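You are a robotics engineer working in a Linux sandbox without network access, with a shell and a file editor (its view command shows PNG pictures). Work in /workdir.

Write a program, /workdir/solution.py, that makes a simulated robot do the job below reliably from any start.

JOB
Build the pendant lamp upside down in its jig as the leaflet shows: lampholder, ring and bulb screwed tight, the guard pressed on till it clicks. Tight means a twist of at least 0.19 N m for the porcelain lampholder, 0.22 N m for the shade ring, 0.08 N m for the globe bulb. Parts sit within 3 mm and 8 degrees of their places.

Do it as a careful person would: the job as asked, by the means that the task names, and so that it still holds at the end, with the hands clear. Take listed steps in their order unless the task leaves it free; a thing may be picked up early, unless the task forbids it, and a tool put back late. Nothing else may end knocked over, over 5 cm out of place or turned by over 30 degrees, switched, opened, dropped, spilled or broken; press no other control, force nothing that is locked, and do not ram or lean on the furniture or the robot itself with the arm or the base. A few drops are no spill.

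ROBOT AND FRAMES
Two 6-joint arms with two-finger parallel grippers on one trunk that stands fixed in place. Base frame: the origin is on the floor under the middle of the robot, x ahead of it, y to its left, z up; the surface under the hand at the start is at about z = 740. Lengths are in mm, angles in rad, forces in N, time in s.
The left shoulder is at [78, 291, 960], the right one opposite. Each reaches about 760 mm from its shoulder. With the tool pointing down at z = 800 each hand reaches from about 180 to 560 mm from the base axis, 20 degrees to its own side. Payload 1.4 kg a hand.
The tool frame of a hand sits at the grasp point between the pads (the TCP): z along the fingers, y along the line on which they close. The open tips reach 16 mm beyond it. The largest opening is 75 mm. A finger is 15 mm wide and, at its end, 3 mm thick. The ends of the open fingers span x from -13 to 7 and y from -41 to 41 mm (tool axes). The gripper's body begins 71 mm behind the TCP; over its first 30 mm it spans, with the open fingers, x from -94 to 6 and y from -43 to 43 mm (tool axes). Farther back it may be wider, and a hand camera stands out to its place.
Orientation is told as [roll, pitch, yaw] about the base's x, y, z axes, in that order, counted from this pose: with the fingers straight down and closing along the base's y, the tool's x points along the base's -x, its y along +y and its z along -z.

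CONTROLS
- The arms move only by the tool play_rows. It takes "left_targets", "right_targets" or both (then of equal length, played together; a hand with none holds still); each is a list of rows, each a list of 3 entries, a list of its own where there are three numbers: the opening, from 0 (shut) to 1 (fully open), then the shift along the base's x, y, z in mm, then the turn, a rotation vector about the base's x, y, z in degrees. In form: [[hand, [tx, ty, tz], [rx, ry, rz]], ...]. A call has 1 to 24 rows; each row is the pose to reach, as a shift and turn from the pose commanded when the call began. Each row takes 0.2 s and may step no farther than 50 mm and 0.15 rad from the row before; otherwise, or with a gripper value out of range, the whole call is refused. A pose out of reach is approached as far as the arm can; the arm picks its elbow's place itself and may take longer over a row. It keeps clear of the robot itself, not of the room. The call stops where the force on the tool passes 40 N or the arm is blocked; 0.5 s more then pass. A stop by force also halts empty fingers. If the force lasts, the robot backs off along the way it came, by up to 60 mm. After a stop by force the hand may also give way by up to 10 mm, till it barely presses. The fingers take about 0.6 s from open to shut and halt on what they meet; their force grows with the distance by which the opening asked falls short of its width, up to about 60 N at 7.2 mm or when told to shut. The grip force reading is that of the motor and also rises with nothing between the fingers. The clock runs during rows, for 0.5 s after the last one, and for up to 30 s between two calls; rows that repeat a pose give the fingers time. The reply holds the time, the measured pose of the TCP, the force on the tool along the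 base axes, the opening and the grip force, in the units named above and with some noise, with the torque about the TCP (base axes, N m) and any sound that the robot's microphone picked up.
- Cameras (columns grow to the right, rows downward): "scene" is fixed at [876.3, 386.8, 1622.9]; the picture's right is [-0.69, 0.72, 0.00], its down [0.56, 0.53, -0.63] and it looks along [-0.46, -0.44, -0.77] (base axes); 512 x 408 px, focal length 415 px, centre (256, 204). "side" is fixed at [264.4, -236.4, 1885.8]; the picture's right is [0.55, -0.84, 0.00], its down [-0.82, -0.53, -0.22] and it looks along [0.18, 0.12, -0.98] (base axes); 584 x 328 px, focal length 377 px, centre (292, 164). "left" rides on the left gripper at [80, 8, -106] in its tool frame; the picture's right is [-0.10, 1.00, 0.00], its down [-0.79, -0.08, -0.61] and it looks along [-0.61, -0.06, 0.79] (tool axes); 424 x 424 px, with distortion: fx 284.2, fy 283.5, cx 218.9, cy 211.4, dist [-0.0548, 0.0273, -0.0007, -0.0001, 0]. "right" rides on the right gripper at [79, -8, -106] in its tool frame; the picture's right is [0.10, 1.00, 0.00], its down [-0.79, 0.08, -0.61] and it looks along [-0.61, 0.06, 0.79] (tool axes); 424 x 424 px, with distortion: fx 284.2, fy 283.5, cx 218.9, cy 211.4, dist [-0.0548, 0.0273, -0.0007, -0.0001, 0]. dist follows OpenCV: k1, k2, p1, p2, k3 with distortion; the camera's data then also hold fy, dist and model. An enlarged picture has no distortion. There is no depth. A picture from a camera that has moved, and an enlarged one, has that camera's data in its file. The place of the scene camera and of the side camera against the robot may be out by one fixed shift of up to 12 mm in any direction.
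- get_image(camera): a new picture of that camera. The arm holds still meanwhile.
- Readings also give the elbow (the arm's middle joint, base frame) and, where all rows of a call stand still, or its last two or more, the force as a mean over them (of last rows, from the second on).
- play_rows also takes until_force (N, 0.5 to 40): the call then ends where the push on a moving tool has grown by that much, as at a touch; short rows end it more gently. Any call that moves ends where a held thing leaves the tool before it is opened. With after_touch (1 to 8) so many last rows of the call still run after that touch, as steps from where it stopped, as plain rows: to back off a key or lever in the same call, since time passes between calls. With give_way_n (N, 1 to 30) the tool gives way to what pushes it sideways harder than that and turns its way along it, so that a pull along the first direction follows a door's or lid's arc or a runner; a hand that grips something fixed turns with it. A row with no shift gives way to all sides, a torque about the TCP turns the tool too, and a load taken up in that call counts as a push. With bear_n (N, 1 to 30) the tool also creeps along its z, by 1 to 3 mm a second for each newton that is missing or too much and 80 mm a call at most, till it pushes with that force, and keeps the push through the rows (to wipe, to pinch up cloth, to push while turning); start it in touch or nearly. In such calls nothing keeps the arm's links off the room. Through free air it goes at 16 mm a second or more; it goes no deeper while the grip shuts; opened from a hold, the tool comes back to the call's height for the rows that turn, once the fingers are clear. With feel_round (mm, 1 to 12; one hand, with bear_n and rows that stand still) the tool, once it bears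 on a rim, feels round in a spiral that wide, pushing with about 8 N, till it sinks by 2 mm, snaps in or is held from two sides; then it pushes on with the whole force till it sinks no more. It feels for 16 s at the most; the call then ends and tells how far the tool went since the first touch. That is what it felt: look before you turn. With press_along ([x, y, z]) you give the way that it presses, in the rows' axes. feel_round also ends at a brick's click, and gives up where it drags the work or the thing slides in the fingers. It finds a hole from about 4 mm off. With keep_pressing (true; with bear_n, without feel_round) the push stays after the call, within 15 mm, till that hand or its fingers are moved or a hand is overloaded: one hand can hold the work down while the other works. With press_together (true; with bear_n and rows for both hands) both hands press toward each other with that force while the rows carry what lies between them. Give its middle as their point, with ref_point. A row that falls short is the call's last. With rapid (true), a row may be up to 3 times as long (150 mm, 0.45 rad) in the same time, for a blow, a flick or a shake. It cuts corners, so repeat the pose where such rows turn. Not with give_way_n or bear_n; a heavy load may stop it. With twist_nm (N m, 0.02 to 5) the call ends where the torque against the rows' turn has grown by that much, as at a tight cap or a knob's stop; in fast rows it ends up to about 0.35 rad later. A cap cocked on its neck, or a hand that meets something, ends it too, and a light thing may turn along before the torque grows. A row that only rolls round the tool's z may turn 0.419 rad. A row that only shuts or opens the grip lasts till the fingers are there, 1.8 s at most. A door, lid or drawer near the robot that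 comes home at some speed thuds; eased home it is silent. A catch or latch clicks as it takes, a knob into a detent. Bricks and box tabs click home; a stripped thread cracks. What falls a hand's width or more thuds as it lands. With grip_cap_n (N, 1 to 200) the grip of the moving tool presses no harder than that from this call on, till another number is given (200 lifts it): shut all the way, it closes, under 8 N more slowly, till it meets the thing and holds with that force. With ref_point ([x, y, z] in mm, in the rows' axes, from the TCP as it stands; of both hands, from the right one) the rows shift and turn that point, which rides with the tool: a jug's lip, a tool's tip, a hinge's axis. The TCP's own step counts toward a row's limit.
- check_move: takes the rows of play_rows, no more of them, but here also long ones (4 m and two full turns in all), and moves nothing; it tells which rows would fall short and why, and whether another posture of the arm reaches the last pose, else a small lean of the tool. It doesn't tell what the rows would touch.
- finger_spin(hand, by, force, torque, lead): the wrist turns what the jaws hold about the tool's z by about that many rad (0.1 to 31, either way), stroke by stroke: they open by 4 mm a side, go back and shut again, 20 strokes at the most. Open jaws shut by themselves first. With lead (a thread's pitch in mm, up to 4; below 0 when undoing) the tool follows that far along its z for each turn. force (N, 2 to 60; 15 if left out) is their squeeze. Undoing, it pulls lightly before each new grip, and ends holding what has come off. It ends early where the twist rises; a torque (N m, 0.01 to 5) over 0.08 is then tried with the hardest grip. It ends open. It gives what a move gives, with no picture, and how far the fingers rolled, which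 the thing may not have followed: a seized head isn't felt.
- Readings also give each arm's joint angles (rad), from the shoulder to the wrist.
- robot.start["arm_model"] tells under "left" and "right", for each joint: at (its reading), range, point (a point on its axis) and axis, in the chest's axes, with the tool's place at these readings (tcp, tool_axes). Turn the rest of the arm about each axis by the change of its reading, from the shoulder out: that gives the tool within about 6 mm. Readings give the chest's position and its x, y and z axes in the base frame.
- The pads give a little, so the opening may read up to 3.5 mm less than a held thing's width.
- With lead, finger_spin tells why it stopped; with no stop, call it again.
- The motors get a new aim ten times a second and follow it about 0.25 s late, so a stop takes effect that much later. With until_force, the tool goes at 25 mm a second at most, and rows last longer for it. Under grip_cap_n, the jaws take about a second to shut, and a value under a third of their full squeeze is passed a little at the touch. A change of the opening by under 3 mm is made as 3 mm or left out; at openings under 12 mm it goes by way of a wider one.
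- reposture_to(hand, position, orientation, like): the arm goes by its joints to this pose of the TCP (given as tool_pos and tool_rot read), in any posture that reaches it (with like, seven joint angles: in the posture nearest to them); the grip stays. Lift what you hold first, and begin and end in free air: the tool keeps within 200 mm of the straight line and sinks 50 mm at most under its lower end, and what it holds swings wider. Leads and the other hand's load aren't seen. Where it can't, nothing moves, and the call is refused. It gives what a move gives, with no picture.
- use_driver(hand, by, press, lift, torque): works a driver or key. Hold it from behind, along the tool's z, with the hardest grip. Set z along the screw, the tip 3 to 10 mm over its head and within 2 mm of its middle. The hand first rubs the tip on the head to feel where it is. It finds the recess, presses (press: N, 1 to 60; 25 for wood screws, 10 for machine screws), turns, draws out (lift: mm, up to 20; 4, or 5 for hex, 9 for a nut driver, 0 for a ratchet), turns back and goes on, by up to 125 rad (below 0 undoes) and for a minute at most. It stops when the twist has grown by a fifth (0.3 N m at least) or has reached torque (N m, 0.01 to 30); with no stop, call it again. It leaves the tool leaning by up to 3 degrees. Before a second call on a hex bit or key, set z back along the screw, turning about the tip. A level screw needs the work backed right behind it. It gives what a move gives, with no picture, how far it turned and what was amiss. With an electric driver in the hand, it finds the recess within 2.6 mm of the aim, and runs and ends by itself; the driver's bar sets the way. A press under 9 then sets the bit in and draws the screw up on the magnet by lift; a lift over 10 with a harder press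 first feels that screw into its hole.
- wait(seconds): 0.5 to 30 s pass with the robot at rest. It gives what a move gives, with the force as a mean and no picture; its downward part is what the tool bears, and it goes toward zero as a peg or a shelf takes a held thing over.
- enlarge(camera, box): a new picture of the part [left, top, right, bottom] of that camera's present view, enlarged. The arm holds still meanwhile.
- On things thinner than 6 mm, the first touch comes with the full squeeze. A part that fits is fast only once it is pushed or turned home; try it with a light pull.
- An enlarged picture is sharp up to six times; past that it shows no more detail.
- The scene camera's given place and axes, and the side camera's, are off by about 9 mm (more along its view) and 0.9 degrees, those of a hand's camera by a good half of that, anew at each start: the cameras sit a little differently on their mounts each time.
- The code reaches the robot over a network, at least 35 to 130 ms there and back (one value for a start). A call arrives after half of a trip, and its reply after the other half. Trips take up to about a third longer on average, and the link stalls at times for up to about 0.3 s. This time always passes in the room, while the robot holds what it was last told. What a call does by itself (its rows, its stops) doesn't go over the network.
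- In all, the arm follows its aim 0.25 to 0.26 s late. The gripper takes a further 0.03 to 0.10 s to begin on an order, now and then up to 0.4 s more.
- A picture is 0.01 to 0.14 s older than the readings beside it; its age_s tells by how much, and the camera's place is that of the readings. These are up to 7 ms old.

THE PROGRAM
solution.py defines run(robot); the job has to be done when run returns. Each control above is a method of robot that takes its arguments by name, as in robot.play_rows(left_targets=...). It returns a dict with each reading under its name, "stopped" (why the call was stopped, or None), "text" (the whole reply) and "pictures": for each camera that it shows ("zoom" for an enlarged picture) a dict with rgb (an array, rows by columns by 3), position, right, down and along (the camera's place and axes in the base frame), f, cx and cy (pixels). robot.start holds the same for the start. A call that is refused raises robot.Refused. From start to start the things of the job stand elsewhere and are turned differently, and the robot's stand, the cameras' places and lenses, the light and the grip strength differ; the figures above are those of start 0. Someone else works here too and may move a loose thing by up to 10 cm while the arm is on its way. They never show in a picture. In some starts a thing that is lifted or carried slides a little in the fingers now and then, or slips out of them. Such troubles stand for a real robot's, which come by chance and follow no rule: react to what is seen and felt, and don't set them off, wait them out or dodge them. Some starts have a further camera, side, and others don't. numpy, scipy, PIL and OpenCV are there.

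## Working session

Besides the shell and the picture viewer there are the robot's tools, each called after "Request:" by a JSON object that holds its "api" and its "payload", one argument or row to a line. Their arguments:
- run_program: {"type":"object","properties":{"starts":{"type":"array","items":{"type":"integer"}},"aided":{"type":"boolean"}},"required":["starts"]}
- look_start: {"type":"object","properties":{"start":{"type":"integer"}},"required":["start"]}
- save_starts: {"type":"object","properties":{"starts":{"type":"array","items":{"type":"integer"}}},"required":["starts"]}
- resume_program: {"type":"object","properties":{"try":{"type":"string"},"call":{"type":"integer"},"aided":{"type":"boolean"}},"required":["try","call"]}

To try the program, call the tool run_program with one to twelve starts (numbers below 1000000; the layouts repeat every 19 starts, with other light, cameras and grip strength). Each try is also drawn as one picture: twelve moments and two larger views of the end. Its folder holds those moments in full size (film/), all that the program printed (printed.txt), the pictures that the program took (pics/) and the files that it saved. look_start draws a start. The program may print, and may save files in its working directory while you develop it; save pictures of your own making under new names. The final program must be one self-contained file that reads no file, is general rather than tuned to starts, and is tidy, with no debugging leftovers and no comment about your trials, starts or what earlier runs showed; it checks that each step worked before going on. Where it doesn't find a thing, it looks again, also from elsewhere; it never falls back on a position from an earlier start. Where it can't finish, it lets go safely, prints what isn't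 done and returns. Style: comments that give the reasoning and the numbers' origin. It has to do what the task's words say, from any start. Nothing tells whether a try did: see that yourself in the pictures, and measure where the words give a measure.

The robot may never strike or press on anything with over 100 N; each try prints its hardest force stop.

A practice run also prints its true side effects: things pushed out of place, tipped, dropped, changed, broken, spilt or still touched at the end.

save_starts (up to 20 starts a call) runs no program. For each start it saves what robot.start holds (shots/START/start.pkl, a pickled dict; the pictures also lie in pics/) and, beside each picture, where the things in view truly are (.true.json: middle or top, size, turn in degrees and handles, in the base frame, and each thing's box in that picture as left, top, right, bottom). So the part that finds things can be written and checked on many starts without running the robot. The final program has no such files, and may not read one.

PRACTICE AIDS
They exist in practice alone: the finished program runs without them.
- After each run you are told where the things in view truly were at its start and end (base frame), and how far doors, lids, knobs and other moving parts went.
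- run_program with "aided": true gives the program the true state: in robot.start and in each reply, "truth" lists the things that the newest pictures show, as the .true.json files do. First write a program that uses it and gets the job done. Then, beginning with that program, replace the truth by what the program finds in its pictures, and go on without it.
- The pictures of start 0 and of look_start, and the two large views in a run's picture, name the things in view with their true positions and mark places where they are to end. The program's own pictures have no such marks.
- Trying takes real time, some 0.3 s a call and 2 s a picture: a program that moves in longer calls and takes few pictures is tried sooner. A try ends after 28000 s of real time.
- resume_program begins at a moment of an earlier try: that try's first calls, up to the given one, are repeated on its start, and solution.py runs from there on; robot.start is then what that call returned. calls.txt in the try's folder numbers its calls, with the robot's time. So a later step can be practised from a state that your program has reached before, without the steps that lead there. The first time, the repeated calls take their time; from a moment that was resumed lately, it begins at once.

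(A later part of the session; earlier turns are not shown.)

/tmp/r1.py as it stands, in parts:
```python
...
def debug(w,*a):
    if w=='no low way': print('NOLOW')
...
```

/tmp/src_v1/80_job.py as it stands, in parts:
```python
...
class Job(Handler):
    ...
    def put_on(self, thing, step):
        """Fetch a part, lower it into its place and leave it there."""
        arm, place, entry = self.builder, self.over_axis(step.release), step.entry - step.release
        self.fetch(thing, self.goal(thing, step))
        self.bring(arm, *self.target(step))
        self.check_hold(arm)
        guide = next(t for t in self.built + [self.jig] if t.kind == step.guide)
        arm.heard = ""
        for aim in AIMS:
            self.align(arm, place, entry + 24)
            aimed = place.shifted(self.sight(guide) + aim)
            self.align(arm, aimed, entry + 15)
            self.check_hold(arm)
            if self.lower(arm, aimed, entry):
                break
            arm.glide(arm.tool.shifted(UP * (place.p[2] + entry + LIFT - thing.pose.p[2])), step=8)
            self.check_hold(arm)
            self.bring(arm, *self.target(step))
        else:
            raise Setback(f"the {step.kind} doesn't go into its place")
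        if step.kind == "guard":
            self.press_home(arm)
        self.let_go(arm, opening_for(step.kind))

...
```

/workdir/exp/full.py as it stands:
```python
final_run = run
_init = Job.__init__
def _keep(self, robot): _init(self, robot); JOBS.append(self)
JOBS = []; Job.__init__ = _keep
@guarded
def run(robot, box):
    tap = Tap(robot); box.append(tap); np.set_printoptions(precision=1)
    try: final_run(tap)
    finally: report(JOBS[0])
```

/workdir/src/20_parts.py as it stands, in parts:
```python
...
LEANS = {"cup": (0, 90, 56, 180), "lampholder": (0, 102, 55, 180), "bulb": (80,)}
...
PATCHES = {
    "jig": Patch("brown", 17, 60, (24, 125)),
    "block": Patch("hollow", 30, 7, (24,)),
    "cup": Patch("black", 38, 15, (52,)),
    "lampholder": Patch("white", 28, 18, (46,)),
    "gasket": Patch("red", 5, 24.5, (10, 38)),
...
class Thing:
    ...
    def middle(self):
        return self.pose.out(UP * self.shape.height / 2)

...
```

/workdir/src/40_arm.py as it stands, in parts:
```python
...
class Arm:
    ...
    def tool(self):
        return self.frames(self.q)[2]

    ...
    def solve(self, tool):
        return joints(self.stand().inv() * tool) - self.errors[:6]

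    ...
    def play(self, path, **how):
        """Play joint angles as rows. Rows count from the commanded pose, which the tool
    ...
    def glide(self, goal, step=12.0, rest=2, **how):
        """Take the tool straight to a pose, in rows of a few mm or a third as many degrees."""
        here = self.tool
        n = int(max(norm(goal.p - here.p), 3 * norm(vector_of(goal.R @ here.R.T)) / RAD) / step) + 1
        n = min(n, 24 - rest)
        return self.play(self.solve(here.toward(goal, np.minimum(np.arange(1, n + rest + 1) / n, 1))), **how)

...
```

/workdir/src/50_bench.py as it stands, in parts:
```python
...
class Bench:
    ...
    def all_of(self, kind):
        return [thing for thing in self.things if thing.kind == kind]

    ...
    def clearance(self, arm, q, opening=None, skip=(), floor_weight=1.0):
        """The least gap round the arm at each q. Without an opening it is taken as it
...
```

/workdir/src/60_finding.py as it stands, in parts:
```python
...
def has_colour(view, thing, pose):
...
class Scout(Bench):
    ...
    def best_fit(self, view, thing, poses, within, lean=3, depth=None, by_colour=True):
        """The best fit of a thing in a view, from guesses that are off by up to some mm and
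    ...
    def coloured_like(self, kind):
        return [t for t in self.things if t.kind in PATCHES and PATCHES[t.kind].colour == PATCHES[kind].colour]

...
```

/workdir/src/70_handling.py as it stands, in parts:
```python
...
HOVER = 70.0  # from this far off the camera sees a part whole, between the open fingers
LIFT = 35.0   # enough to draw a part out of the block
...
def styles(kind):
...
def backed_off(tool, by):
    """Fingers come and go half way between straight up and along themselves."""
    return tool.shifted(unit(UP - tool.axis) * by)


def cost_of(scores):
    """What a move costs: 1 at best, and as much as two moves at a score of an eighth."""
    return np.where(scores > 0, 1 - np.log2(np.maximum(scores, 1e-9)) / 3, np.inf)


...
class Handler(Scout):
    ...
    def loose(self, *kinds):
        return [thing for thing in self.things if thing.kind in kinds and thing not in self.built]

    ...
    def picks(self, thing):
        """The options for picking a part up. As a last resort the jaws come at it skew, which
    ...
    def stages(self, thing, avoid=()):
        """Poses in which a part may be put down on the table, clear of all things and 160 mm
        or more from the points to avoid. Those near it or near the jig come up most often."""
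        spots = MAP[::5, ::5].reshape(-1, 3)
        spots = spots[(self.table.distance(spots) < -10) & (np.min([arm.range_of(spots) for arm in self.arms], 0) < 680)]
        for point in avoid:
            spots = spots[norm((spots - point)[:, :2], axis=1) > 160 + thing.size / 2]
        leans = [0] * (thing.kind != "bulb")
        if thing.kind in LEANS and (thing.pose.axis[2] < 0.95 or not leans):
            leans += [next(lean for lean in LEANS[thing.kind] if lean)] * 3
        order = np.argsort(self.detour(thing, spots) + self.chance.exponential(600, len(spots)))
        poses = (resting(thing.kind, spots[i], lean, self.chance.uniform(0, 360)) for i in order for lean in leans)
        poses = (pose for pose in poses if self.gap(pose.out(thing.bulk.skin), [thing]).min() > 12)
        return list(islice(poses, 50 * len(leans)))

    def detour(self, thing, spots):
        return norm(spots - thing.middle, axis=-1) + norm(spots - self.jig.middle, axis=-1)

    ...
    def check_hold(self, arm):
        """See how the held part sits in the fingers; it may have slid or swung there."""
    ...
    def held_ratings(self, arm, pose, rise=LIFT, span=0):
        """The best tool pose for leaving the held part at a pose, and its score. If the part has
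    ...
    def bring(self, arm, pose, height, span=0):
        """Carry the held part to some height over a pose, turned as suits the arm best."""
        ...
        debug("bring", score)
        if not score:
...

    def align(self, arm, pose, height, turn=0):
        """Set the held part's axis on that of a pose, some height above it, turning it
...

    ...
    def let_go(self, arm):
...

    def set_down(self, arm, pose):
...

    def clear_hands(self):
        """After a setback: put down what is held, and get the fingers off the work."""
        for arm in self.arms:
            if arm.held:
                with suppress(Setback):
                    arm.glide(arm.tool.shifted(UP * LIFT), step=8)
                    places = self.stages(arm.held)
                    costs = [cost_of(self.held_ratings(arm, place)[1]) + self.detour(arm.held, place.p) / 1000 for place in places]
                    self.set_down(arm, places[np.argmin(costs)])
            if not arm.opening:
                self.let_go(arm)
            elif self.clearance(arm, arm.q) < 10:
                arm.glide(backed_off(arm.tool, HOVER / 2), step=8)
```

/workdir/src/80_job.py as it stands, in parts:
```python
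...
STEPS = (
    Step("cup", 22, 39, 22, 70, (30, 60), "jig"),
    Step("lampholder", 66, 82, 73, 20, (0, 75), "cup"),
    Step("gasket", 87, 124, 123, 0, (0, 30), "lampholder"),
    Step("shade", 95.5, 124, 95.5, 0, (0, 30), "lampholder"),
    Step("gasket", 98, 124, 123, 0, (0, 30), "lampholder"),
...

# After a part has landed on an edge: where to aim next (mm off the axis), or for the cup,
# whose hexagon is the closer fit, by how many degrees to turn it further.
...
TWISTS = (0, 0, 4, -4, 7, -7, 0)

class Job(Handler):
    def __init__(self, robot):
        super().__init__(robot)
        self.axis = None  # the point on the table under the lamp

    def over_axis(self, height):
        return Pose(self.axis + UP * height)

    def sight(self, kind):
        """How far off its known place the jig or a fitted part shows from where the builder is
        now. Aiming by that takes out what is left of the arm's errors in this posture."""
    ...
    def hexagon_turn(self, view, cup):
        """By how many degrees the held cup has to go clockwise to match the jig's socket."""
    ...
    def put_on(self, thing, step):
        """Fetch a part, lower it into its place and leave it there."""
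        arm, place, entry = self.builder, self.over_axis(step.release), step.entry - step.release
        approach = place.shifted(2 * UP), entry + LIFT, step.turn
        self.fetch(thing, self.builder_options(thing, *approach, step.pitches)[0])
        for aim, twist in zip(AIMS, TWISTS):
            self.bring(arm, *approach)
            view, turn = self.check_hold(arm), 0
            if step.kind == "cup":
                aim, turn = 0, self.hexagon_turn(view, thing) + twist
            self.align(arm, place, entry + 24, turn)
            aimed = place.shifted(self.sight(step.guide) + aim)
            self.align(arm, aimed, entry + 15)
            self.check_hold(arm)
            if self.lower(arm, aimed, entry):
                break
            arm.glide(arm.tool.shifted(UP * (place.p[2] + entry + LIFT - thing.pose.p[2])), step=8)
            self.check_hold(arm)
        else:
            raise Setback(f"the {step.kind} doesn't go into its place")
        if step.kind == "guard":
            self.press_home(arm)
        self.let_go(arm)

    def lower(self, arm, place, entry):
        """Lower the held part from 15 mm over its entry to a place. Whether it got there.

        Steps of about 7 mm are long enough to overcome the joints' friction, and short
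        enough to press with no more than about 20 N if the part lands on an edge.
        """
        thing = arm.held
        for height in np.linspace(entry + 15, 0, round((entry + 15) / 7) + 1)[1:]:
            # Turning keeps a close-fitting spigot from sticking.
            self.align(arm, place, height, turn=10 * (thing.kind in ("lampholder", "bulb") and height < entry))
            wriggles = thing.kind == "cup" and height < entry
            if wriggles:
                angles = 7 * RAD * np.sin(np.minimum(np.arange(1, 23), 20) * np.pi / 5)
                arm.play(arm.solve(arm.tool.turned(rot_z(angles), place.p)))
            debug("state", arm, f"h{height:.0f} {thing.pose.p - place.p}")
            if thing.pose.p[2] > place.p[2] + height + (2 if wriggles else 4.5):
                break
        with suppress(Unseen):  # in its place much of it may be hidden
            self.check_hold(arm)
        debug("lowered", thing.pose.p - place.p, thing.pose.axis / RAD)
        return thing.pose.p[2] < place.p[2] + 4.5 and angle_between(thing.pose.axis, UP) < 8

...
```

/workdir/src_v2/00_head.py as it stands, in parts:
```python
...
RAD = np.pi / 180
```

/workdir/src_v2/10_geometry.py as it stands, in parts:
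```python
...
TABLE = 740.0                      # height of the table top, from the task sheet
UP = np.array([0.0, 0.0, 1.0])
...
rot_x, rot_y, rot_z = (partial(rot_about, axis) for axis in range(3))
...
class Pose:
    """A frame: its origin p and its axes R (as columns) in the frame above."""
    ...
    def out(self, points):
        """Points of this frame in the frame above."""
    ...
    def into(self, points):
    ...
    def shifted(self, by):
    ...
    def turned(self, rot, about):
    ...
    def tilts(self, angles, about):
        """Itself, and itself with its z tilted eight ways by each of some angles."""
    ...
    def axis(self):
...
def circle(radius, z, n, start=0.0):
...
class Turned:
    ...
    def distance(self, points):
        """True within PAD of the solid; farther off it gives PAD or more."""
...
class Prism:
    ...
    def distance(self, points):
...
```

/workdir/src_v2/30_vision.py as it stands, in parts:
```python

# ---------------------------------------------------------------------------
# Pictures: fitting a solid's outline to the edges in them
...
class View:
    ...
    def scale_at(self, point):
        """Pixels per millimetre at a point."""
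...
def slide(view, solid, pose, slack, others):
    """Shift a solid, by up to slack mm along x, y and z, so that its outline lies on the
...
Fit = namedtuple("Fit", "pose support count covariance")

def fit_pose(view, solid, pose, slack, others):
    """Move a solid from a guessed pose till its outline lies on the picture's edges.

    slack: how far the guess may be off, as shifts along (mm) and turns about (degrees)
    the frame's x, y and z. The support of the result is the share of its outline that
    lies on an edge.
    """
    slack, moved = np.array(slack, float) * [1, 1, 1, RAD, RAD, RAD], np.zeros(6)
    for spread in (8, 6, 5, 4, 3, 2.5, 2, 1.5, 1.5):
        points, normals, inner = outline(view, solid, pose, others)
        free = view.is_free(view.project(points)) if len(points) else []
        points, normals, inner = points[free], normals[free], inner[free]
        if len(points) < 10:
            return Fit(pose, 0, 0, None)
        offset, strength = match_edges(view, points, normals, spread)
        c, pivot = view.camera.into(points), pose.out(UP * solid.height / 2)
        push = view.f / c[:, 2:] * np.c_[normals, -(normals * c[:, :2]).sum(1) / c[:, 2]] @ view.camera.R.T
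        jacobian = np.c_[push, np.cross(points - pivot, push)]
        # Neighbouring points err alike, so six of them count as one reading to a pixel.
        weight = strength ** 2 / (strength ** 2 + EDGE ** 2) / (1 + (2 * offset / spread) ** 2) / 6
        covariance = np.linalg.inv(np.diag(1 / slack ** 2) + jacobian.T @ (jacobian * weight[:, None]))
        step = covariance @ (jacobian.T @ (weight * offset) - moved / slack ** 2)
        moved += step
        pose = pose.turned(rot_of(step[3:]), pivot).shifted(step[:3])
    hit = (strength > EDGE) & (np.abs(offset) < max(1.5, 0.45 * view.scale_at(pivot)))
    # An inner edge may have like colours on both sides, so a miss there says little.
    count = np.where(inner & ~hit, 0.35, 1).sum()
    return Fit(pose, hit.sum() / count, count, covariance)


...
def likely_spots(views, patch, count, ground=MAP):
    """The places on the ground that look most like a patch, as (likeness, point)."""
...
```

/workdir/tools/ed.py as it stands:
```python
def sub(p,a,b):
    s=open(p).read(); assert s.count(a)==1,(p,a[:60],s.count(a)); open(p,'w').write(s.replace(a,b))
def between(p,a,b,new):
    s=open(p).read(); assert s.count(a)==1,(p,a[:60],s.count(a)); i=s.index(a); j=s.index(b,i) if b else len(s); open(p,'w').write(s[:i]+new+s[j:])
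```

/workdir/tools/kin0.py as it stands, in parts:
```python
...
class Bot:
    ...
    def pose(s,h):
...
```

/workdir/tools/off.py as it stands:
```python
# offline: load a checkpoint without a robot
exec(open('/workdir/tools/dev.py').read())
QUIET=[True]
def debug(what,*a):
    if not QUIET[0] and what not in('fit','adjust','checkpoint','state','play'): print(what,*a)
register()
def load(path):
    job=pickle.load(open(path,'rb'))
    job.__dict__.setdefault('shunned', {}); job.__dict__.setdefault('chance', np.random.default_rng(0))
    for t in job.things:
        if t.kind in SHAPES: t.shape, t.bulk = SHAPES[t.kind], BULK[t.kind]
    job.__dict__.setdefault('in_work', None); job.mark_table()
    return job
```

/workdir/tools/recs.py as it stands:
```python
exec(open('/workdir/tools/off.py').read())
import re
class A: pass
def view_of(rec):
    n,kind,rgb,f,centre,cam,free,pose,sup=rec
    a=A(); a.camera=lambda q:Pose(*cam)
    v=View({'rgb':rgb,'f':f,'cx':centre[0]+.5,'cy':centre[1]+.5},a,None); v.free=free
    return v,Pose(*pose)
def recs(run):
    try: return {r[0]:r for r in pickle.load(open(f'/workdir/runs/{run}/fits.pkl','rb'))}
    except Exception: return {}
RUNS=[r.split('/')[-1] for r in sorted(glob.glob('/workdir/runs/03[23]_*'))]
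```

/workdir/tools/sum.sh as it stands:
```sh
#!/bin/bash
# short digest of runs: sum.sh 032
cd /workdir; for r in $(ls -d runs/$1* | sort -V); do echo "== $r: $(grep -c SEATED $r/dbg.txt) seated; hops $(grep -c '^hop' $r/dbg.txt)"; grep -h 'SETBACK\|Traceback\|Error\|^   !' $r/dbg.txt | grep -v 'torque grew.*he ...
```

```bash
cd /workdir; cat > /tmp/e.py <<'EOF'
exec(open('/workdir/tools/ed.py').read())
J='src/80_job.py'
between(J,'''            wriggles = thing.kind''','''            debug("state", arm, f"h{height''','''            wriggles = thing.kind == "cup" and entry - 7 < height < entry
            if wriggles:  # to and fro, dying away, so that the hexagon's corners find the socket's
                angles = np.linspace(9, 0, 24) * np.sin(np.arange(24) * np.pi / 5)
                arm.play(arm.solve(arm.tool.turned(rot_z(angles * RAD), place.p)))
''')
sub(J,'(2 if wriggles else 4.5)','(2.2 if wriggles else 4.5)')
between(J,'''# After a part has landed on an edge''','''

class Job''','''# Where to aim (mm off the axis), first and after a part has landed on an edge.
AIMS = np.vstack([np.zeros((2, 3)), circle(2, 0, 5)[[0, 2, 4, 1, 3]]])
''')
between(J,'''        for aim, twist in zip(AIMS, TWISTS):''','''            aimed = place''','''        for aim in AIMS:
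            self.bring(arm, *approach)
            view = self.check_hold(arm)
            self.align(arm, place, entry + 24, self.hexagon_turn(view, thing) if step.kind == "cup" else 0)
''')
EOF
python3 /tmp/e.py
cat > /tmp/t.py <<'EOF'
exec(open('/workdir/tools/recs.py').read())
job=load('/workdir/runs/036_start41/state_4_on.pkl'); thing=job.in_work; step=STEPS[4]
R=[r for k,r in recs('037_start41').items() if k in (1,3)]+[r for k,r in recs('036_start41').items() if 99<=k<=104]
heights = np.linspace(step.seat, step.entry, round((step.entry - step.seat) / 8) + 1)
poses = [job.over_axis(h) for h in heights]
for r in R:
    v,_=view_of(r); out=[]
    for name,g,kw in [('foot',[t for p in poses for t in p.tilts((8,18,30,42,55),p.p)],dict(within=10,lean=8))]:
        t=time.time(); f=job.best_fit(v,thing,g,by_colour=False,**kw); out.append(f'{name} {f.support:.2f} {time.time()-t:.1f}s')
        for i in range(4):
            f=job.best_fit(v,thing,[f.pose],by_colour=False,within=6,lean=8); out.append(f'{f.support:.2f}')
    print(r[0],round(v.scale_at(job.axis+UP*120),1),out)
EOF
python3 /tmp/t.py
```

```text
1 4.2 ['foot 0.59 6.7s', '0.59', '0.59', '0.59', '0.60']
3 5.0 ['foot 0.71 7.6s', '0.95', '0.94', '0.94', '0.94']
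99 4.2 ['foot 0.56 7.2s', '0.58', '0.59', '0.57', '0.57']
100 5.0 ['foot 0.79 6.9s', '0.95', '0.95', '0.95', '0.95']
102 4.3 ['foot 0.97 4.3s', '0.97', '0.97', '0.97', '0.97']
103 5.2 ['foot 0.51 6.8s', '0.54', '0.61', '0.61', '0.61']
104 5.1 ['foot 0.96 4.4s', '0.96', '0.96', '0.96', '0.96']
```

```bash
cd /workdir; cat > /tmp/t.py <<'EOF'
exec(open('/workdir/tools/recs.py').read())
import inspect as I
job=load('/workdir/runs/036_start41/state_4_on.pkl'); thing=job.in_work; step=STEPS[4]
R=[r for k,r in recs('037_start41').items() if k in (1,3)]+[r for k,r in recs('036_start41').items() if 99<=k<=104]
heights = np.linspace(step.seat, step.entry, round((step.entry - step.seat) / 8) + 1)
poses = [job.over_axis(h) for h in heights]
src=open('/workdir/src/30_vision.py').read(); a=src.index('def fit_pose'); b=src.index('# ------',a); old=fit_pose
exec(src[a:b].replace('(8, 6, 5,','(20, 16, 12, 10, 8, 6, 5,')); wide=fit_pose
for r in R:
    v,_=view_of(r); out=[]
    g=[t for p in poses for t in p.tilts((8,18,30,42,55),p.p)]
    fit_pose=old
    f=job.best_fit(v,thing,g,by_colour=False,within=10,lean=8); out.append(f'{f.support:.2f} climb')
    for i in range(2):
        f=job.best_fit(v,thing,f.pose.tilts((8,16),f.pose.out(UP*3.5)),by_colour=False,within=6,lean=8); out.append(f'{f.support:.2f}')
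    fit_pose=wide
    f=job.best_fit(v,thing,g,by_colour=False,within=10,lean=8); out.append(f'wide {f.support:.2f}')
    f=job.best_fit(v,thing,[t for p in poses for t in p.tilts((8,18),p.p)],by_colour=False,within=10,lean=15); out.append(f'wide small {f.support:.2f}')
    print(r[0],round(v.scale_at(job.axis+UP*120),1),out)
EOF
python3 /tmp/t.py
```

```text
1 4.2 ['0.59 climb', '0.96', '0.96', 'wide 0.96', 'wide small 0.49']
3 5.0 ['0.71 climb', '0.95', '0.94', 'wide 0.95', 'wide small 0.45']
99 4.2 ['0.56 climb', '0.96', '0.96', 'wide 0.96', 'wide small 0.49']
100 5.0 ['0.79 climb', '0.95', '0.95', 'wide 0.96', 'wide small 0.50']
102 4.3 ['0.97 climb', '0.97', '0.97', 'wide 0.97', 'wide small 0.97']
103 5.2 ['0.51 climb', '0.96', '0.96', 'wide 0.96', 'wide small 0.41']
104 5.1 ['0.96 climb', '0.96', '0.96', 'wide 0.96', 'wide small 0.96']
```

```bash
cd /workdir; cat > /tmp/e.py <<'EOF'
exec(open('/workdir/tools/ed.py').read())
F='src/60_finding.py'
between(F,'''        starts = sorted((slide(view''','''        if best.support > 0.5 and not depth''','''        best = Fit(None, 0, 0, None)
        # Where the lean is hardly known, a second round starts from about the first one's best.
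        for _ in range(2 if lean > 7 else 1):
            starts = sorted((slide(view, thing.shape, pose, slack[:3], others) for pose in poses), key=lambda s: -s[0])
            for _, pose in starts[:16]:
                fit = fit_pose(view, thing.shape, pose, slack, others)
                if fit.support > best.support and fit.count > 40 and (not by_colour or has_colour(view, thing, fit.pose)):
                    best = fit
                if best.support > 0.93:
                    break
            if not 0.4 < best.support < 0.85:
                break
            poses = best.pose.tilts((8, 16), best.pose.out(UP * thing.shape.height / 2))
''')
EOF
python3 /tmp/e.py; sed -i 's/^    fit_pose=wide/    continue_=print(r[0],out); continue/' /tmp/t.py; python3 /tmp/t.py
```

```text
1 ['0.96 climb', '0.96', '0.96']
3 ['0.96 climb', '0.94', '0.94']
99 ['0.96 climb', '0.96', '0.96']
100 ['0.95 climb', '0.95', '0.95']
102 ['0.97 climb', '0.97', '0.97']
103 ['0.96 climb', '0.96', '0.96']
104 ['0.96 climb', '0.96', '0.96']
```

```bash
cd /workdir; cat > /tmp/e.py <<'EOF'
exec(open('/workdir/tools/ed.py').read())
H='src/70_handling.py'
sub(H,'''        if thing.kind in LEANS and (thing.pose.axis[2] < 0.95 or not leans):
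''','''        in_hand = any(arm.held is thing for arm in self.arms)
        if thing.kind in LEANS and (thing.pose.axis[2] < 0.95 or in_hand or not leans):
''')
between(H,'''    def clear_hands(self):''',None,'''    def put_down(self, arm):
        """Put the held part down where that is easiest, upright if possible."""
        thing = arm.held
        try:
            arm.glide(arm.tool.shifted(UP * LIFT), step=8)
            places = self.stages(thing)
            costs = [cost_of(self.held_ratings(arm, place)[1]) + self.detour(thing, place.p) / 1000 - place.axis[2] / 2
                     for place in places]
            self.set_down(arm, places[np.argmin(costs)])
        except Setback:
            if arm.held:  # then at least it shouldn't fall
                height = thing.pose.out(thing.bulk.skin)[:, 2].min() - TABLE
                arm.glide(arm.tool.shifted(-UP * height), until_force=10)

    def clear_hands(self):
        """After a setback: put down what is held, and get the fingers off the work."""
        for arm in self.arms:
            with suppress(Setback):
                if arm.held:
                    self.put_down(arm)
            if not arm.opening:
                self.let_go(arm)
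            elif self.clearance(arm, arm.q) < 10:
                arm.glide(backed_off(arm.tool, HOVER / 2), step=8)
''')
EOF
python3 /tmp/e.py; tools/build.sh exp/full.py
```

```text
(no output)
```

Request:
{"api": "run_program", "payload": {
  "starts": [50,51,52,53,54,55,56]
}}

```text
start 50: the program ran to its end; ended at 1261 s after 540 calls; force stops 0; side effects: none; picture: runs/039_start50/film.png
truly, at the start (base frame, mm): socket cup middle [352.0, -325.0, 770.0], turned -137.0 degrees; shade gasket middle [568.0, -319.0, 744.0], turned 119.0 degrees; dome shade middle [611.0, 88.0, 777.0], turned -7.0 degrees; shade gasket middle [306.0, -433.0, 744.0], turned -114.0 degrees; porcelain lampholder middle [359.0, 186.0, 769.0], turned 113.0 degrees; shade ring middle [306.0, -693.0, 747.0], turned -107.0 degrees; globe bulb middle [549.0, -211.0, 759.0], turned -149.0 degrees; wire guard middle [509.0, -541.0, 771.0], turned 146.0 degrees; parts block middle [305.0, -20.0, 755.0], turned -90.0 degrees
truly, at the end (base frame, mm): socket cup middle [460.0, -270.0, 792.0], turned -155.0 degrees; shade gasket middle [460.0, -270.0, 831.0], turned 91.0 degrees; dome shade middle [461.0, -271.0, 873.0], turned 18.0 degrees; shade gasket middle [461.0, -270.0, 842.0], turned -123.0 degrees; porcelain lampholder middle [460.0, -270.0, 835.0], turned -31.0 degrees; shade ring middle [460.0, -270.0, 853.0], turned -112.0 degrees; globe bulb middle [460.0, -270.0, 883.0], turned 141.0 degrees; wire guard middle [461.0, -271.0, 934.0], turned 146.0 degrees; oak floor sample middle [300.0, 770.0, 748.0], turned -98.0 degrees
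truly, parts that move: brown mailer right inner wall turns from 90 (shut) to 0 (open) degrees: 0 at the start, 0 to 0 on the way, 0 at the end
The lamp is built.

start 51: the program ran to its end; ended at 1358 s after 559 calls; force stops 0; side effects: none; picture: runs/039_start51/film.png
truly, at the start (base frame, mm): socket cup middle [405.0, -219.0, 770.0], turned 153.0 degrees; shade gasket middle [242.0, -243.0, 744.0], turned 136.0 degrees; dome shade middle [695.0, -153.0, 777.0], turned -65.0 degrees; shade gasket middle [211.0, -339.0, 744.0], turned 114.0 degrees; porcelain lampholder middle [602.0, 13.0, 769.0], turned -85.0 degrees; shade ring middle [53.0, -479.0, 747.0], turned -118.0 degrees; globe bulb middle [594.0, -321.0, 759.0], turned -24.0 degrees; wire guard middle [170.0, -601.0, 771.0], turned -128.0 degrees; parts block middle [414.0, -88.0, 755.0], turned -135.0 degrees; lamp leaflet middle [603.0, -599.0, 873.0], turned -141.0 degrees
truly, at the end (base frame, mm): socket cup middle [347.0, -375.0, 792.0], turned 100.0 degrees; shade gasket middle [242.0, -243.0, 744.0], turned 136.0 degrees; dome shade middle [695.0, -153.0, 777.0], turned -65.0 degrees; shade gasket middle [161.0, -353.0, 744.0], turned 121.0 degrees; porcelain lampholder middle [347.0, -375.0, 835.0], turned -132.0 degrees; shade ring middle [53.0, -479.0, 747.0], turned -118.0 degrees; globe bulb middle [594.0, -321.0, 759.0], turned -24.0 degrees; wire guard middle [170.0, -601.0, 771.0], turned -128.0 degrees; lamp leaflet middle [603.0, -599.0, 873.0], turned -141.0 degrees
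Setback: the gasket isn't where it was.
Setback: the gasket isn't to be seen.
Setback: the gasket isn't to be seen.
Setback: the gasket isn't to be seen.
Setback: the gasket isn't to be seen.
Setback: the gasket isn't to be seen.
Giving up: the gasket couldn't be fitted. Not done: gasket, shade, gasket, ring, bulb, guard

start 52: the program ran to its end; ended at 1321 s after 571 calls; force stops 0; side effects: none; picture: runs/039_start52/film.png
truly, at the start (base frame, mm): socket cup middle [380.0, -299.0, 770.0], turned -19.0 degrees; shade gasket middle [530.0, -540.0, 744.0], turned 134.0 degrees; dome shade middle [742.0, -155.0, 777.0], turned -58.0 degrees; shade gasket middle [407.0, -203.0, 744.0], turned 90.0 degrees; porcelain lampholder middle [679.0, 39.0, 769.0], turned -98.0 degrees; shade ring middle [350.0, -398.0, 747.0], turned 84.0 degrees; globe bulb middle [519.0, -240.0, 759.0], turned 0.0 degrees; wire guard middle [291.0, -636.0, 771.0], turned -144.0 degrees; parts block middle [555.0, -88.0, 755.0], turned -135.0 degrees
truly, at the end (base frame, mm): socket cup middle [488.0, -375.0, 792.0], turned -77.0 degrees; shade gasket middle [488.0, -375.0, 831.0], turned 118.0 degrees; dome shade middle [488.0, -375.0, 873.0], turned -32.0 degrees; shade gasket middle [488.0, -375.0, 842.0], turned 38.0 degrees; porcelain lampholder middle [488.0, -375.0, 835.0], turned -127.0 degrees; shade ring middle [488.0, -375.0, 853.0], turned 98.0 degrees; globe bulb middle [488.0, -375.0, 883.0], turned -162.0 degrees; wire guard middle [488.0, -375.0, 934.0], turned -142.0 degrees
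The lamp is built.

start 53: the program ran to its end; ended at 1292 s after 538 calls; force stops 0; side effects: none; picture: runs/039_start53/film.png
truly, at the start (base frame, mm): socket cup middle [545.0, 171.0, 770.0], turned 117.0 degrees; shade gasket middle [671.0, -348.0, 744.0], turned -24.0 degrees; dome shade middle [570.0, 8.0, 777.0], turned -83.0 degrees; shade gasket middle [561.0, -388.0, 744.0], turned 86.0 degrees; porcelain lampholder middle [397.0, 194.0, 769.0], turned -11.0 degrees; shade ring middle [390.0, -596.0, 747.0], turned -75.0 degrees; globe bulb middle [446.0, -330.0, 759.0], turned -165.0 degrees; wire guard middle [566.0, -570.0, 771.0], turned -83.0 degrees; parts block middle [405.0, -20.0, 755.0], turned -90.0 degrees
truly, at the end (base frame, mm): socket cup middle [560.0, -270.0, 792.0], turned 88.0 degrees; shade gasket middle [561.0, -271.0, 842.0], turned -50.0 degrees; dome shade middle [561.0, -271.0, 873.0], turned -141.0 degrees; shade gasket middle [560.0, -270.0, 831.0], turned 24.0 degrees; porcelain lampholder middle [560.0, -270.0, 835.0], turned -123.0 degrees; shade ring middle [560.0, -270.0, 853.0], turned -79.0 degrees; globe bulb middle [560.0, -270.0, 883.0], turned -162.0 degrees; wire guard middle [561.0, -271.0, 934.0], turned -79.0 degrees
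The lamp is built.

start 54: the program ran to its end; ended at 1372 s after 576 calls; force stops 0; side effects: none; picture: runs/039_start54/film.png
truly, at the start (base frame, mm): socket cup middle [347.0, -137.0, 770.0], turned 54.0 degrees; shade gasket middle [500.0, -388.0, 744.0], turned -35.0 degrees; dome shade middle [749.0, -64.0, 777.0], turned -130.0 degrees; shade gasket middle [383.0, -371.0, 744.0], turned 63.0 degrees; porcelain lampholder middle [748.0, 185.0, 769.0], turned -155.0 degrees; shade ring middle [334.0, -257.0, 747.0], turned 47.0 degrees; globe bulb middle [510.0, 18.0, 787.0], turned -146.0 degrees; wire guard middle [271.0, -528.0, 771.0], turned -53.0 degrees; parts block middle [552.0, 46.0, 755.0], turned -146.0 degrees
truly, at the end (base frame, mm): socket cup middle [488.0, -233.0, 792.0], turned 41.0 degrees; shade gasket middle [487.0, -234.0, 831.0], turned 58.0 degrees; dome shade middle [487.0, -233.0, 873.0], turned -119.0 degrees; shade gasket middle [488.0, -234.0, 842.0], turned 53.0 degrees; porcelain lampholder middle [488.0, -233.0, 835.0], turned 177.0 degrees; shade ring middle [488.0, -233.0, 853.0], turned 22.0 degrees; globe bulb middle [488.0, -233.0, 883.0], turned 115.0 degrees; wire guard middle [487.0, -233.0, 934.0], turned -53.0 degrees
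Setback: the shade isn't where it was.
The lamp is built.

start 55: the program ran to its end; ended at 1346 s after 546 calls; force stops 0; side effects: none; picture: runs/039_start55/film.png
truly, at the start (base frame, mm): socket cup middle [542.0, 228.0, 770.0], turned -38.0 degrees; shade gasket middle [342.0, 87.0, 744.0], turned -5.0 degrees; dome shade middle [573.0, 478.0, 777.0], turned 111.0 degrees; shade gasket middle [354.0, -129.0, 744.0], turned -105.0 degrees; porcelain lampholder middle [345.0, 535.0, 769.0], turned -108.0 degrees; shade ring middle [327.0, -282.0, 747.0], turned -88.0 degrees; globe bulb middle [423.0, 253.0, 759.0], turned 142.0 degrees; wire guard middle [530.0, -156.0, 771.0], turned 170.0 degrees; parts block middle [355.0, 380.0, 755.0], turned -90.0 degrees
truly, at the end (base frame, mm): socket cup middle [510.0, 130.0, 792.0], turned -90.0 degrees; shade gasket middle [510.0, 129.0, 831.0], turned -14.0 degrees; dome shade middle [511.0, 130.0, 873.0], turned 46.0 degrees; shade gasket middle [511.0, 130.0, 842.0], turned -29.0 degrees; porcelain lampholder middle [510.0, 130.0, 835.0], turned -128.0 degrees; shade ring middle [510.0, 130.0, 853.0], turned -3.0 degrees; globe bulb middle [510.0, 130.0, 883.0], turned -153.0 degrees; wire guard middle [511.0, 130.0, 934.0], turned -124.0 degrees; parts block middle [355.0, 380.0, 755.0], turned -90.0 degrees
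Setback: the bulb has slipped out of the fingers.
The lamp is built.

start 56: the program ran to its end; ended at 1259 s after 524 calls; force stops 0; side effects: none; picture: runs/039_start56/film.png
truly, at the start (base frame, mm): socket cup middle [348.0, -230.0, 770.0], turned 57.0 degrees; shade gasket middle [385.0, -312.0, 744.0], turned -1.0 degrees; dome shade middle [554.0, -96.0, 777.0], turned -15.0 degrees; shade gasket middle [346.0, -510.0, 744.0], turned -99.0 degrees; porcelain lampholder middle [485.0, 141.0, 769.0], turned 39.0 degrees; shade ring middle [364.0, -689.0, 747.0], turned -58.0 degrees; globe bulb middle [354.0, 146.0, 759.0], turned 130.0 degrees; wire guard middle [559.0, -627.0, 771.0], turned -16.0 degrees; parts block middle [355.0, -70.0, 755.0], turned -90.0 degrees
truly, at the end (base frame, mm): socket cup middle [510.0, -320.0, 792.0], turned 26.0 degrees; shade gasket middle [510.0, -319.0, 831.0], turned -39.0 degrees; dome shade middle [511.0, -320.0, 873.0], turned -15.0 degrees; shade gasket middle [511.0, -320.0, 842.0], turned -106.0 degrees; porcelain lampholder middle [510.0, -320.0, 835.0], turned -46.0 degrees; shade ring middle [510.0, -320.0, 853.0], turned -65.0 degrees; globe bulb middle [510.0, -320.0, 883.0], turned 142.0 degrees; wire guard middle [511.0, -320.0, 934.0], turned 26.0 degrees; oak floor sample middle [350.0, 720.0, 748.0], turned -98.0 degrees
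truly, parts that move: brown mailer right inner wall turns from 90 (shut) to 0 (open) degrees: 0 at the start, 0 to 0 on the way, 0 at the end; brown mailer right wall top turns from 90 (shut) to 0 (open) degrees: 0 at the start, 0 to 0 on the way, 0 at the end; brown mailer right front ear turns from 90 (shut) to 0 (open) degrees: -0 at the start, -0 to -0 on the way, -0 at the end
The lamp is built.
```

```bash
cd /workdir; tools/sum.sh 039; sed -n '/CHECKPOINT 2_built/,$p' runs/039_start51/dbg.txt | cut -c1-150
```

```text
== runs/039_start50: 8 seated; hops 9
== runs/039_start51: 2 seated; hops 3
      1 SETBACK the gasket isn't where it was
      5 SETBACK the gasket isn't to be seen
== runs/039_start52: 8 seated; hops 11
== runs/039_start53: 8 seated; hops 10
== runs/039_start54: 8 seated; hops 11
      1 SETBACK the shade isn't where it was
== runs/039_start55: 8 seated; hops 10
      1    ! left stopped: stopped in row 5 (left hand): the held thing left the tool; the commanded pose is now the measured one | heard: None F [-0.7  0.4  0. ] M [-0.  0.  0.]
      1 SETBACK the bulb has slipped out of the fingers
== runs/039_start56: 8 seated; hops 9
CHECKPOINT 2_built after call 252
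hop gasket right 0 0 pick 0.86 cost 1.26 None
fit#50 right gasket 0.99 476 [ 205.7 -340.9  740.8] [ 0.3  0.5 57.3]
fit#51 right gasket 0.08 354 [ 201.9 -343.1  740.7] [ 0.2  0.4 57.3]
SETBACK the gasket isn't where it was
fit#52 right gasket 0.96 353 [ 237.6 -244.9  740.6] [-0.7 -0.5 57.3]
fit#53 right gasket 0.29 72 [ 251.6 -231.5  762.3] [-6.3 52.2 22.8]
fit#54 right gasket 0.99 317 [ 237.2 -245.5  742.3] [ 0.2  0.3 57.3]
fit#55 right gasket 0.98 329 [ 236.4 -244.6  741.3] [ 0.1 -0.3 57.3]
fit#56 right gasket 0.59 195 [ 155.  -348.4  765.2] [28.6  8.1 49. ]
fit#57 right gasket 0.29 112 [ 171.6 -329.2  762.2] [-29.6  40.8  27.2]
fit#58 right gasket 0.99 333 [ 236.6 -245.4  741.6] [ 0.3  0.4 57.3]
SETBACK the gasket isn't to be seen
fit#59 right gasket 0.31 137 [ 243.6 -224.7  760. ] [49.5 19.8 21.1]
fit#60 right gasket 0.56 229 [ 235.7 -241.2  745.2] [-20.7  23.2  48.1]
fit#61 right gasket 0.94 356 [ 237.3 -244.9  740.8] [-0.7  0.1 57.3]
fit#62 right gasket 0.94 349 [ 237.  -245.2  740.9] [-0.7 -0.2 57.3]
fit#63 right gasket 0.99 345 [ 238.4 -244.6  740.6] [-0.2 -0.4 57.3]
SETBACK the gasket isn't to be seen
fit#64 right gasket 0.32 99 [ 257.2 -248.9  760.6] [35.4 36.2 26.8]
fit#65 right gasket 0.29 96 [ 255.2 -255.4  765.4] [ -5.9 -50.4  26.5]
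fit#66 right gasket 0.99 346 [ 236.4 -245.1  741.2] [ 0.3 -0.2 57.3]
fit#67 right gasket 0.28 140 [ 243.5 -225.9  755.4] [48.7 19.7 22.8]
fit#68 right gasket 0.79 128 [ 234.3 -236.5  748.7] [ 16.  -54.6  -6.3]
fit#69 right gasket 0.93 351 [ 237.6 -245.3  741. ] [-0.6 -0.1 57.3]
fit#70 right gasket 0.94 350 [ 237.3 -245.5  740.9] [-0.6  0.1 57.3]
SETBACK the gasket isn't to be seen
fit#71 right gasket 0.27 115 [ 229.2 -232.2  764.6] [20.1 48.9 22. ]
fit#72 right gasket 0.5 248 [ 228.4 -230.6  765.6] [-26.5  50.8   1.4]
fit#73 right gasket 0.99 353 [ 236.6 -245.1  741.1] [ 0.1 -0.4 57.3]
fit#74 right gasket 0.97 355 [ 237.7 -245.3  740.6] [ 0.  -0.4 57.3]
fit#75 right gasket 0.29 157 [ 220.2 -235.1  755.9] [-47.  -12.8  30.1]
fit#76 right gasket 0.31 202 [ 214.  -237.8  774.1] [-57.2  -1.9  -2. ]
fit#77 right gasket 0.28 107 [ 245.5 -262.7  763.5] [-15.3 -50.4  22.6]
fit#78 right gasket 0.84 136 [ 239.  -243.6  740.1] [-26.  -23.6  45.3]
fit#79 right gasket 1.0 314 [ 236.9 -245.   741.7] [ 0.4 -0.3 57.3]
SETBACK the gasket isn't to be seen
fit#80 right gasket 0.27 153 [ 245.  -231.6  760.4] [50.9 16.8 20.3]
fit#81 right gasket 0.89 153 [ 237.8 -246.9  741.7] [-16.   30.7  45.7]
fit#82 right gasket 0.99 349 [ 238.4 -245.   740.6] [-0.1 -0.5 57.3]
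fit#83 right gasket 0.28 136 [ 249.3 -267.1  763.3] [56.2 -2.4 10.9]
fit#84 right gasket 0.99 256 [ 237.3 -245.3  741.6] [ 0.3  0.  57.3]
fit#85 right gasket 0.99 343 [ 236.5 -245.4  741.3] [ 0.2 -0.3 57.3]
fit#86 right gasket 0.32 151 [ 168.8 -354.7  764.5] [ 35.1 -35.6  28. ]
fit#87 right gasket 0.37 241 [ 176.6 -338.8  766.3] [-50.7 -26.5   3. ]
fit#88 right gasket 0.58 241 [ 156.8 -353.2  750.8] [ 53.  -10.1  19.3]
fit#89 right gasket 0 0
fit#90 right gasket 0.94 343 [ 237.1 -245.9  740.8] [-0.7 -0.3 57.3]
SETBACK the gasket isn't to be seen
left dq [-0.4  0.5  0.6 -1.5  0.3  2.5] B [-0.4 -0.9  5.7] [ 0.6 -0.3] cam [-4.   1.4  2. ] [ 0.  -0.6  0. ]
right dq [ 0.4  0.5  0.9 -0.4  2.8  1.8] B [ 0.4  0.9 -0.6] [ 0.2 -0.6] cam [0.1 5.  0.6] [-0.1  0.6  0.4]
  jig [ 341.8 -377.9  760.5] [0. 0. 1.]
  block [413.1 -90.5 755. ] [0. 0. 1.]
  leaflet [ 694.8 -676.2  880. ] [0. 0. 1.]
  shade [ 696.1 -158.4  777.5] [0. 0. 1.]
  guard [ 162.6 -605.9  771.5] [0. 0. 1.]
  bulb [ 591.6 -326.1  760.2] [-0.9 -0.4  0.2]
  ring [  46.6 -480.2  747.5] [0. 0. 1.]
  gasket [ 239.9 -244.8  743.5] [0. 0. 1.]
  cup [ 341.8 -377.9  792. ] [0. 0. 1.]
  lampholder [ 341.8 -377.9  835. ] [0. 0. 1.]
  gasket [ 205.7 -340.8  744.3] [0. 0. 1.]
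residual rms [1.1 1.3 1.1 1.  0.8 0.4] max [2.6 3.2 3.  2.8 1.8 0.9]
```

View /workdir/runs/039_start51/film.png

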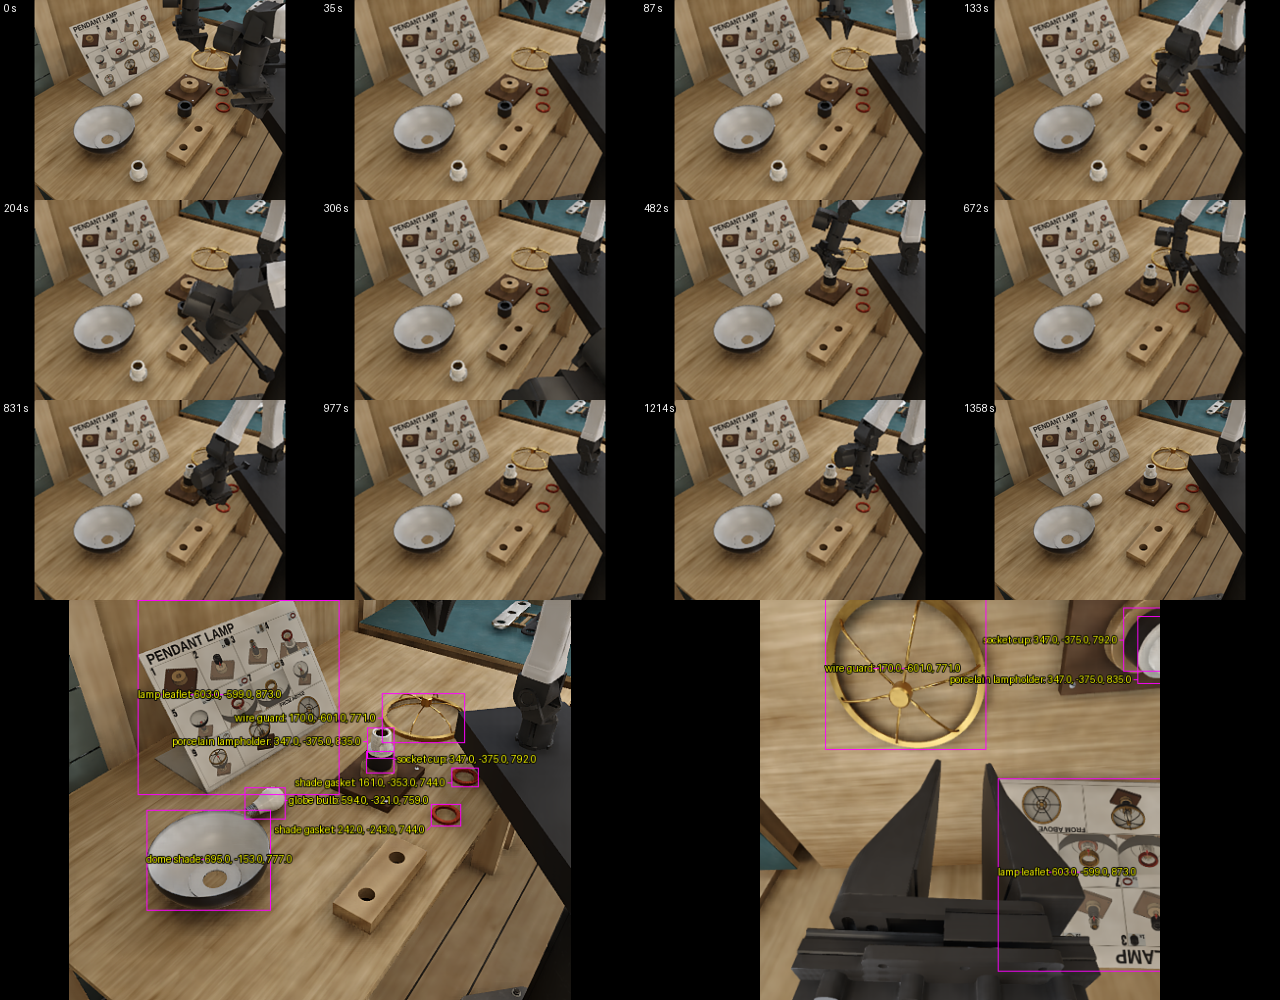

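```bash
cd /workdir; cat > /tmp/e.py <<'EOF'
exec(open('/workdir/tools/ed.py').read())
F='src/60_finding.py'
between(F,'''        """Where a kind of thing may be, the likeliest first''','''        for _, spot in sorted(ranked''','''        """Where a kind of thing may be, the likeliest first; last come the places where the
        robot or a known thing would account for its colour. The leaflet is left out."""
        views = views or [view for view in self.overview if view.arm.errors.any()]
        ranked, spots = [], []
        for ground in grounds:
            for likeness, spot in likely_spots(views, PATCHES[kind], count, ground):
                leaflet, beam = (min([t.shape.distance(t.pose.into([max(spot[0], 40), spot[1], TABLE + 90]))
                                      for t in self.all_of(fence)], default=np.inf) for fence in ("leaflet", "beam"))
                claimed = any(norm((t.middle - spot)[:2]) < t.shape.radius + 8 for t in self.coloured_like(kind))
                # The beam is as black as the cup, and from above it hides the ground somewhat beyond it.
                if leaflet > 5 and (beam > 50 or kind != "cup"):
                    ranked.append((claimed + 0.5 * (beam < 0) - likeness, spot))
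''')
EOF
python3 /tmp/e.py
grep -h -A6 "isn't where it was" runs/03[1-9]*/dbg.txt | grep -v '^--' | cut -c1-110 | head -50
cat > /tmp/t.py <<'EOF'
exec(open('/workdir/tools/off.py').read())
job=load('/workdir/runs/039_start51/state_2_built.pkl'); step=STEPS[2]
g=min(job.loose('gasket'),key=lambda t:t.middle[1]); r=job.loose('ring')[0]
for t,xs,ys in ((g,(180,165,156,145,130,115),(-400,-350,-300,-260)),(r,(0,50,100,140),(-460,-440,-420,-400,-385))):
  k=t.pose
  for x in xs:
    row=[]
    for y in ys:
        t.pose=Pose([x,y,TABLE]); s,_=job.picks(t); i=np.unravel_index(s.argmax(),s.shape); row.append(f'{s.max():.2f}/{styles(t.kind).pitch[i[1]]}')
    print(t.kind,x,row)
  t.pose=k
EOF
python3 /tmp/t.py
```

```text
SETBACK the gasket isn't where it was
fit#57 right gasket 0.99 380 [ 301.1 -420.9  740. ] [-0.2  0.  57.3]
hop gasket right 0 10 1.45 None
fit#58 right gasket 1.0 468 [ 301.2 -420.3  740.3] [ 0.4  0.3 57.3]
fit#59 right gasket 1.0 443 [ 301.4 -420.6  739.9] [ 0.3  0.3 57.3]
grip gasket 6.8 6.3
fit#60 right gasket 0.99 368 [ 300.6 -422.7  773.9] [ 0.3  0.5 57.3]
SETBACK the cup isn't where it was
fit#31 right cup 0.96 289 [ 470.1 -141.6  766.7] [-56.6   8.8   0.1]
hop cup right 1 -60 2.54 (array([ 325.2, -222.9,  767. ]), array([-0.2, -1. ,  0. ]))
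fit#32 right cup 0.99 354 [ 470.3 -143.7  766.6] [-56.6   8.9  -0. ]
fit#33 right cup 0.96 322 [ 469.9 -142.5  766.2] [-56.6   8.7  -0.1]
grip cup 52.8 34.3
fit#34 right cup 0.97 393 [ 464.2 -143.3  795.2] [-56.6   8.9   1.3]
SETBACK the gasket isn't where it was
fit#91 right gasket 1.0 386 [ 367.5 -410.3  740.8] [-0.3  0.1 57.3]
hop gasket right 0 10 1.52 None
fit#92 right gasket 1.0 476 [ 368.4 -409.4  740.7] [ 0.2  0.5 57.3]
fit#93 right gasket 1.0 438 [ 368.  -409.3  740.4] [ 0.3  0.4 57.3]
grip gasket 0.0 10.8
SETBACK the fingers closed to 0 mm on the gasket
SETBACK the bulb isn't where it was
fit#88 right bulb 0.8 165 [ 415.1 -174.   749.9] [ 53.2 -18.9  10.1]
hop bulb right 0 90 pick 0.19 cost 3.70 (array([ 319., -312.,  753.]), array([-0.1,  1. ,  0.2]))
fit#89 right bulb 0.8 197 [ 414.2 -175.7  751.7] [ 53.1 -19.3   9.5]
fit#90 right bulb 0.82 209 [ 414.7 -175.8  751.2] [ 53.1 -19.3   9.8]
grip bulb 45.4 13.3
fit#91 right bulb 0.77 176 [ 414.4 -175.5  785.2] [ 53.3 -19.2   8.7]
SETBACK the cup isn't where it was
fit#33 right cup 0.97 287 [ 447.5 -128.1  747.8] [ -8.9 -45.6  33.6]
hop cup right 0 30 pick 0.71 cost 1.18 None
fit#34 right cup 0.96 390 [ 447.4 -129.1  748.7] [ -8.9 -45.5  33.7]
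fit#35 right cup 0.96 385 [ 446.1 -127.1  748.6] [ -8.6 -45.6  33.7]
grip cup 53.0 44.1
fit#36 right cup 0.93 346 [ 444.8 -128.3  781.5] [ -8.9 -45.8  33.3]
SETBACK the cup isn't where it was
fit#44 right cup 0.5 86 [ 554.1 -107.8  796.6] [ 21.5  30.8 -43.3]
fit#45 right cup 0 0
fit#46 right cup 0 0
fit#47 right cup 0 0
SETBACK the cup isn't to be seen
fit#48 left cup 0 0
SETBACK the cup isn't where it was
fit#52 right cup 0 0
fit#53 right cup 0.35 105 [ 544.4 -121.2  784.2] [ 49.9 -18.5 -21.2]
fit#54 right cup 0 0
fit#55 right cup 0 0
fit#56 right cup 0 0
fit#57 right cup 0 0
SETBACK the gasket isn't where it was
gasket 180 ['0.86/0', '0.00/10', '0.00/10', '0.00/10']
gasket 165 ['0.00/10', '0.00/10', '0.00/10', '0.00/10']
gasket 156 ['0.00/10', '0.00/10', '0.00/10', '0.00/10']
gasket 145 ['0.00/10', '0.00/10', '0.00/10', '0.00/10']
gasket 130 ['0.00/10', '0.00/10', '0.00/10', '0.00/10']
gasket 115 ['0.00/10', '0.00/10', '0.00/10', '0.00/10']
ring 0 ['0.75/-20', '0.75/-20', '0.00/10', '0.00/10', '0.00/10']
ring 50 ['0.75/-20', '0.05/-20', '0.00/10', '0.00/10', '0.00/10']
ring 100 ['0.33/20', '0.01/0', '0.00/10', '0.00/10', '0.00/10']
ring 140 ['0.28/20', '0.01/0', '0.00/10', '0.00/10', '0.00/10']
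```

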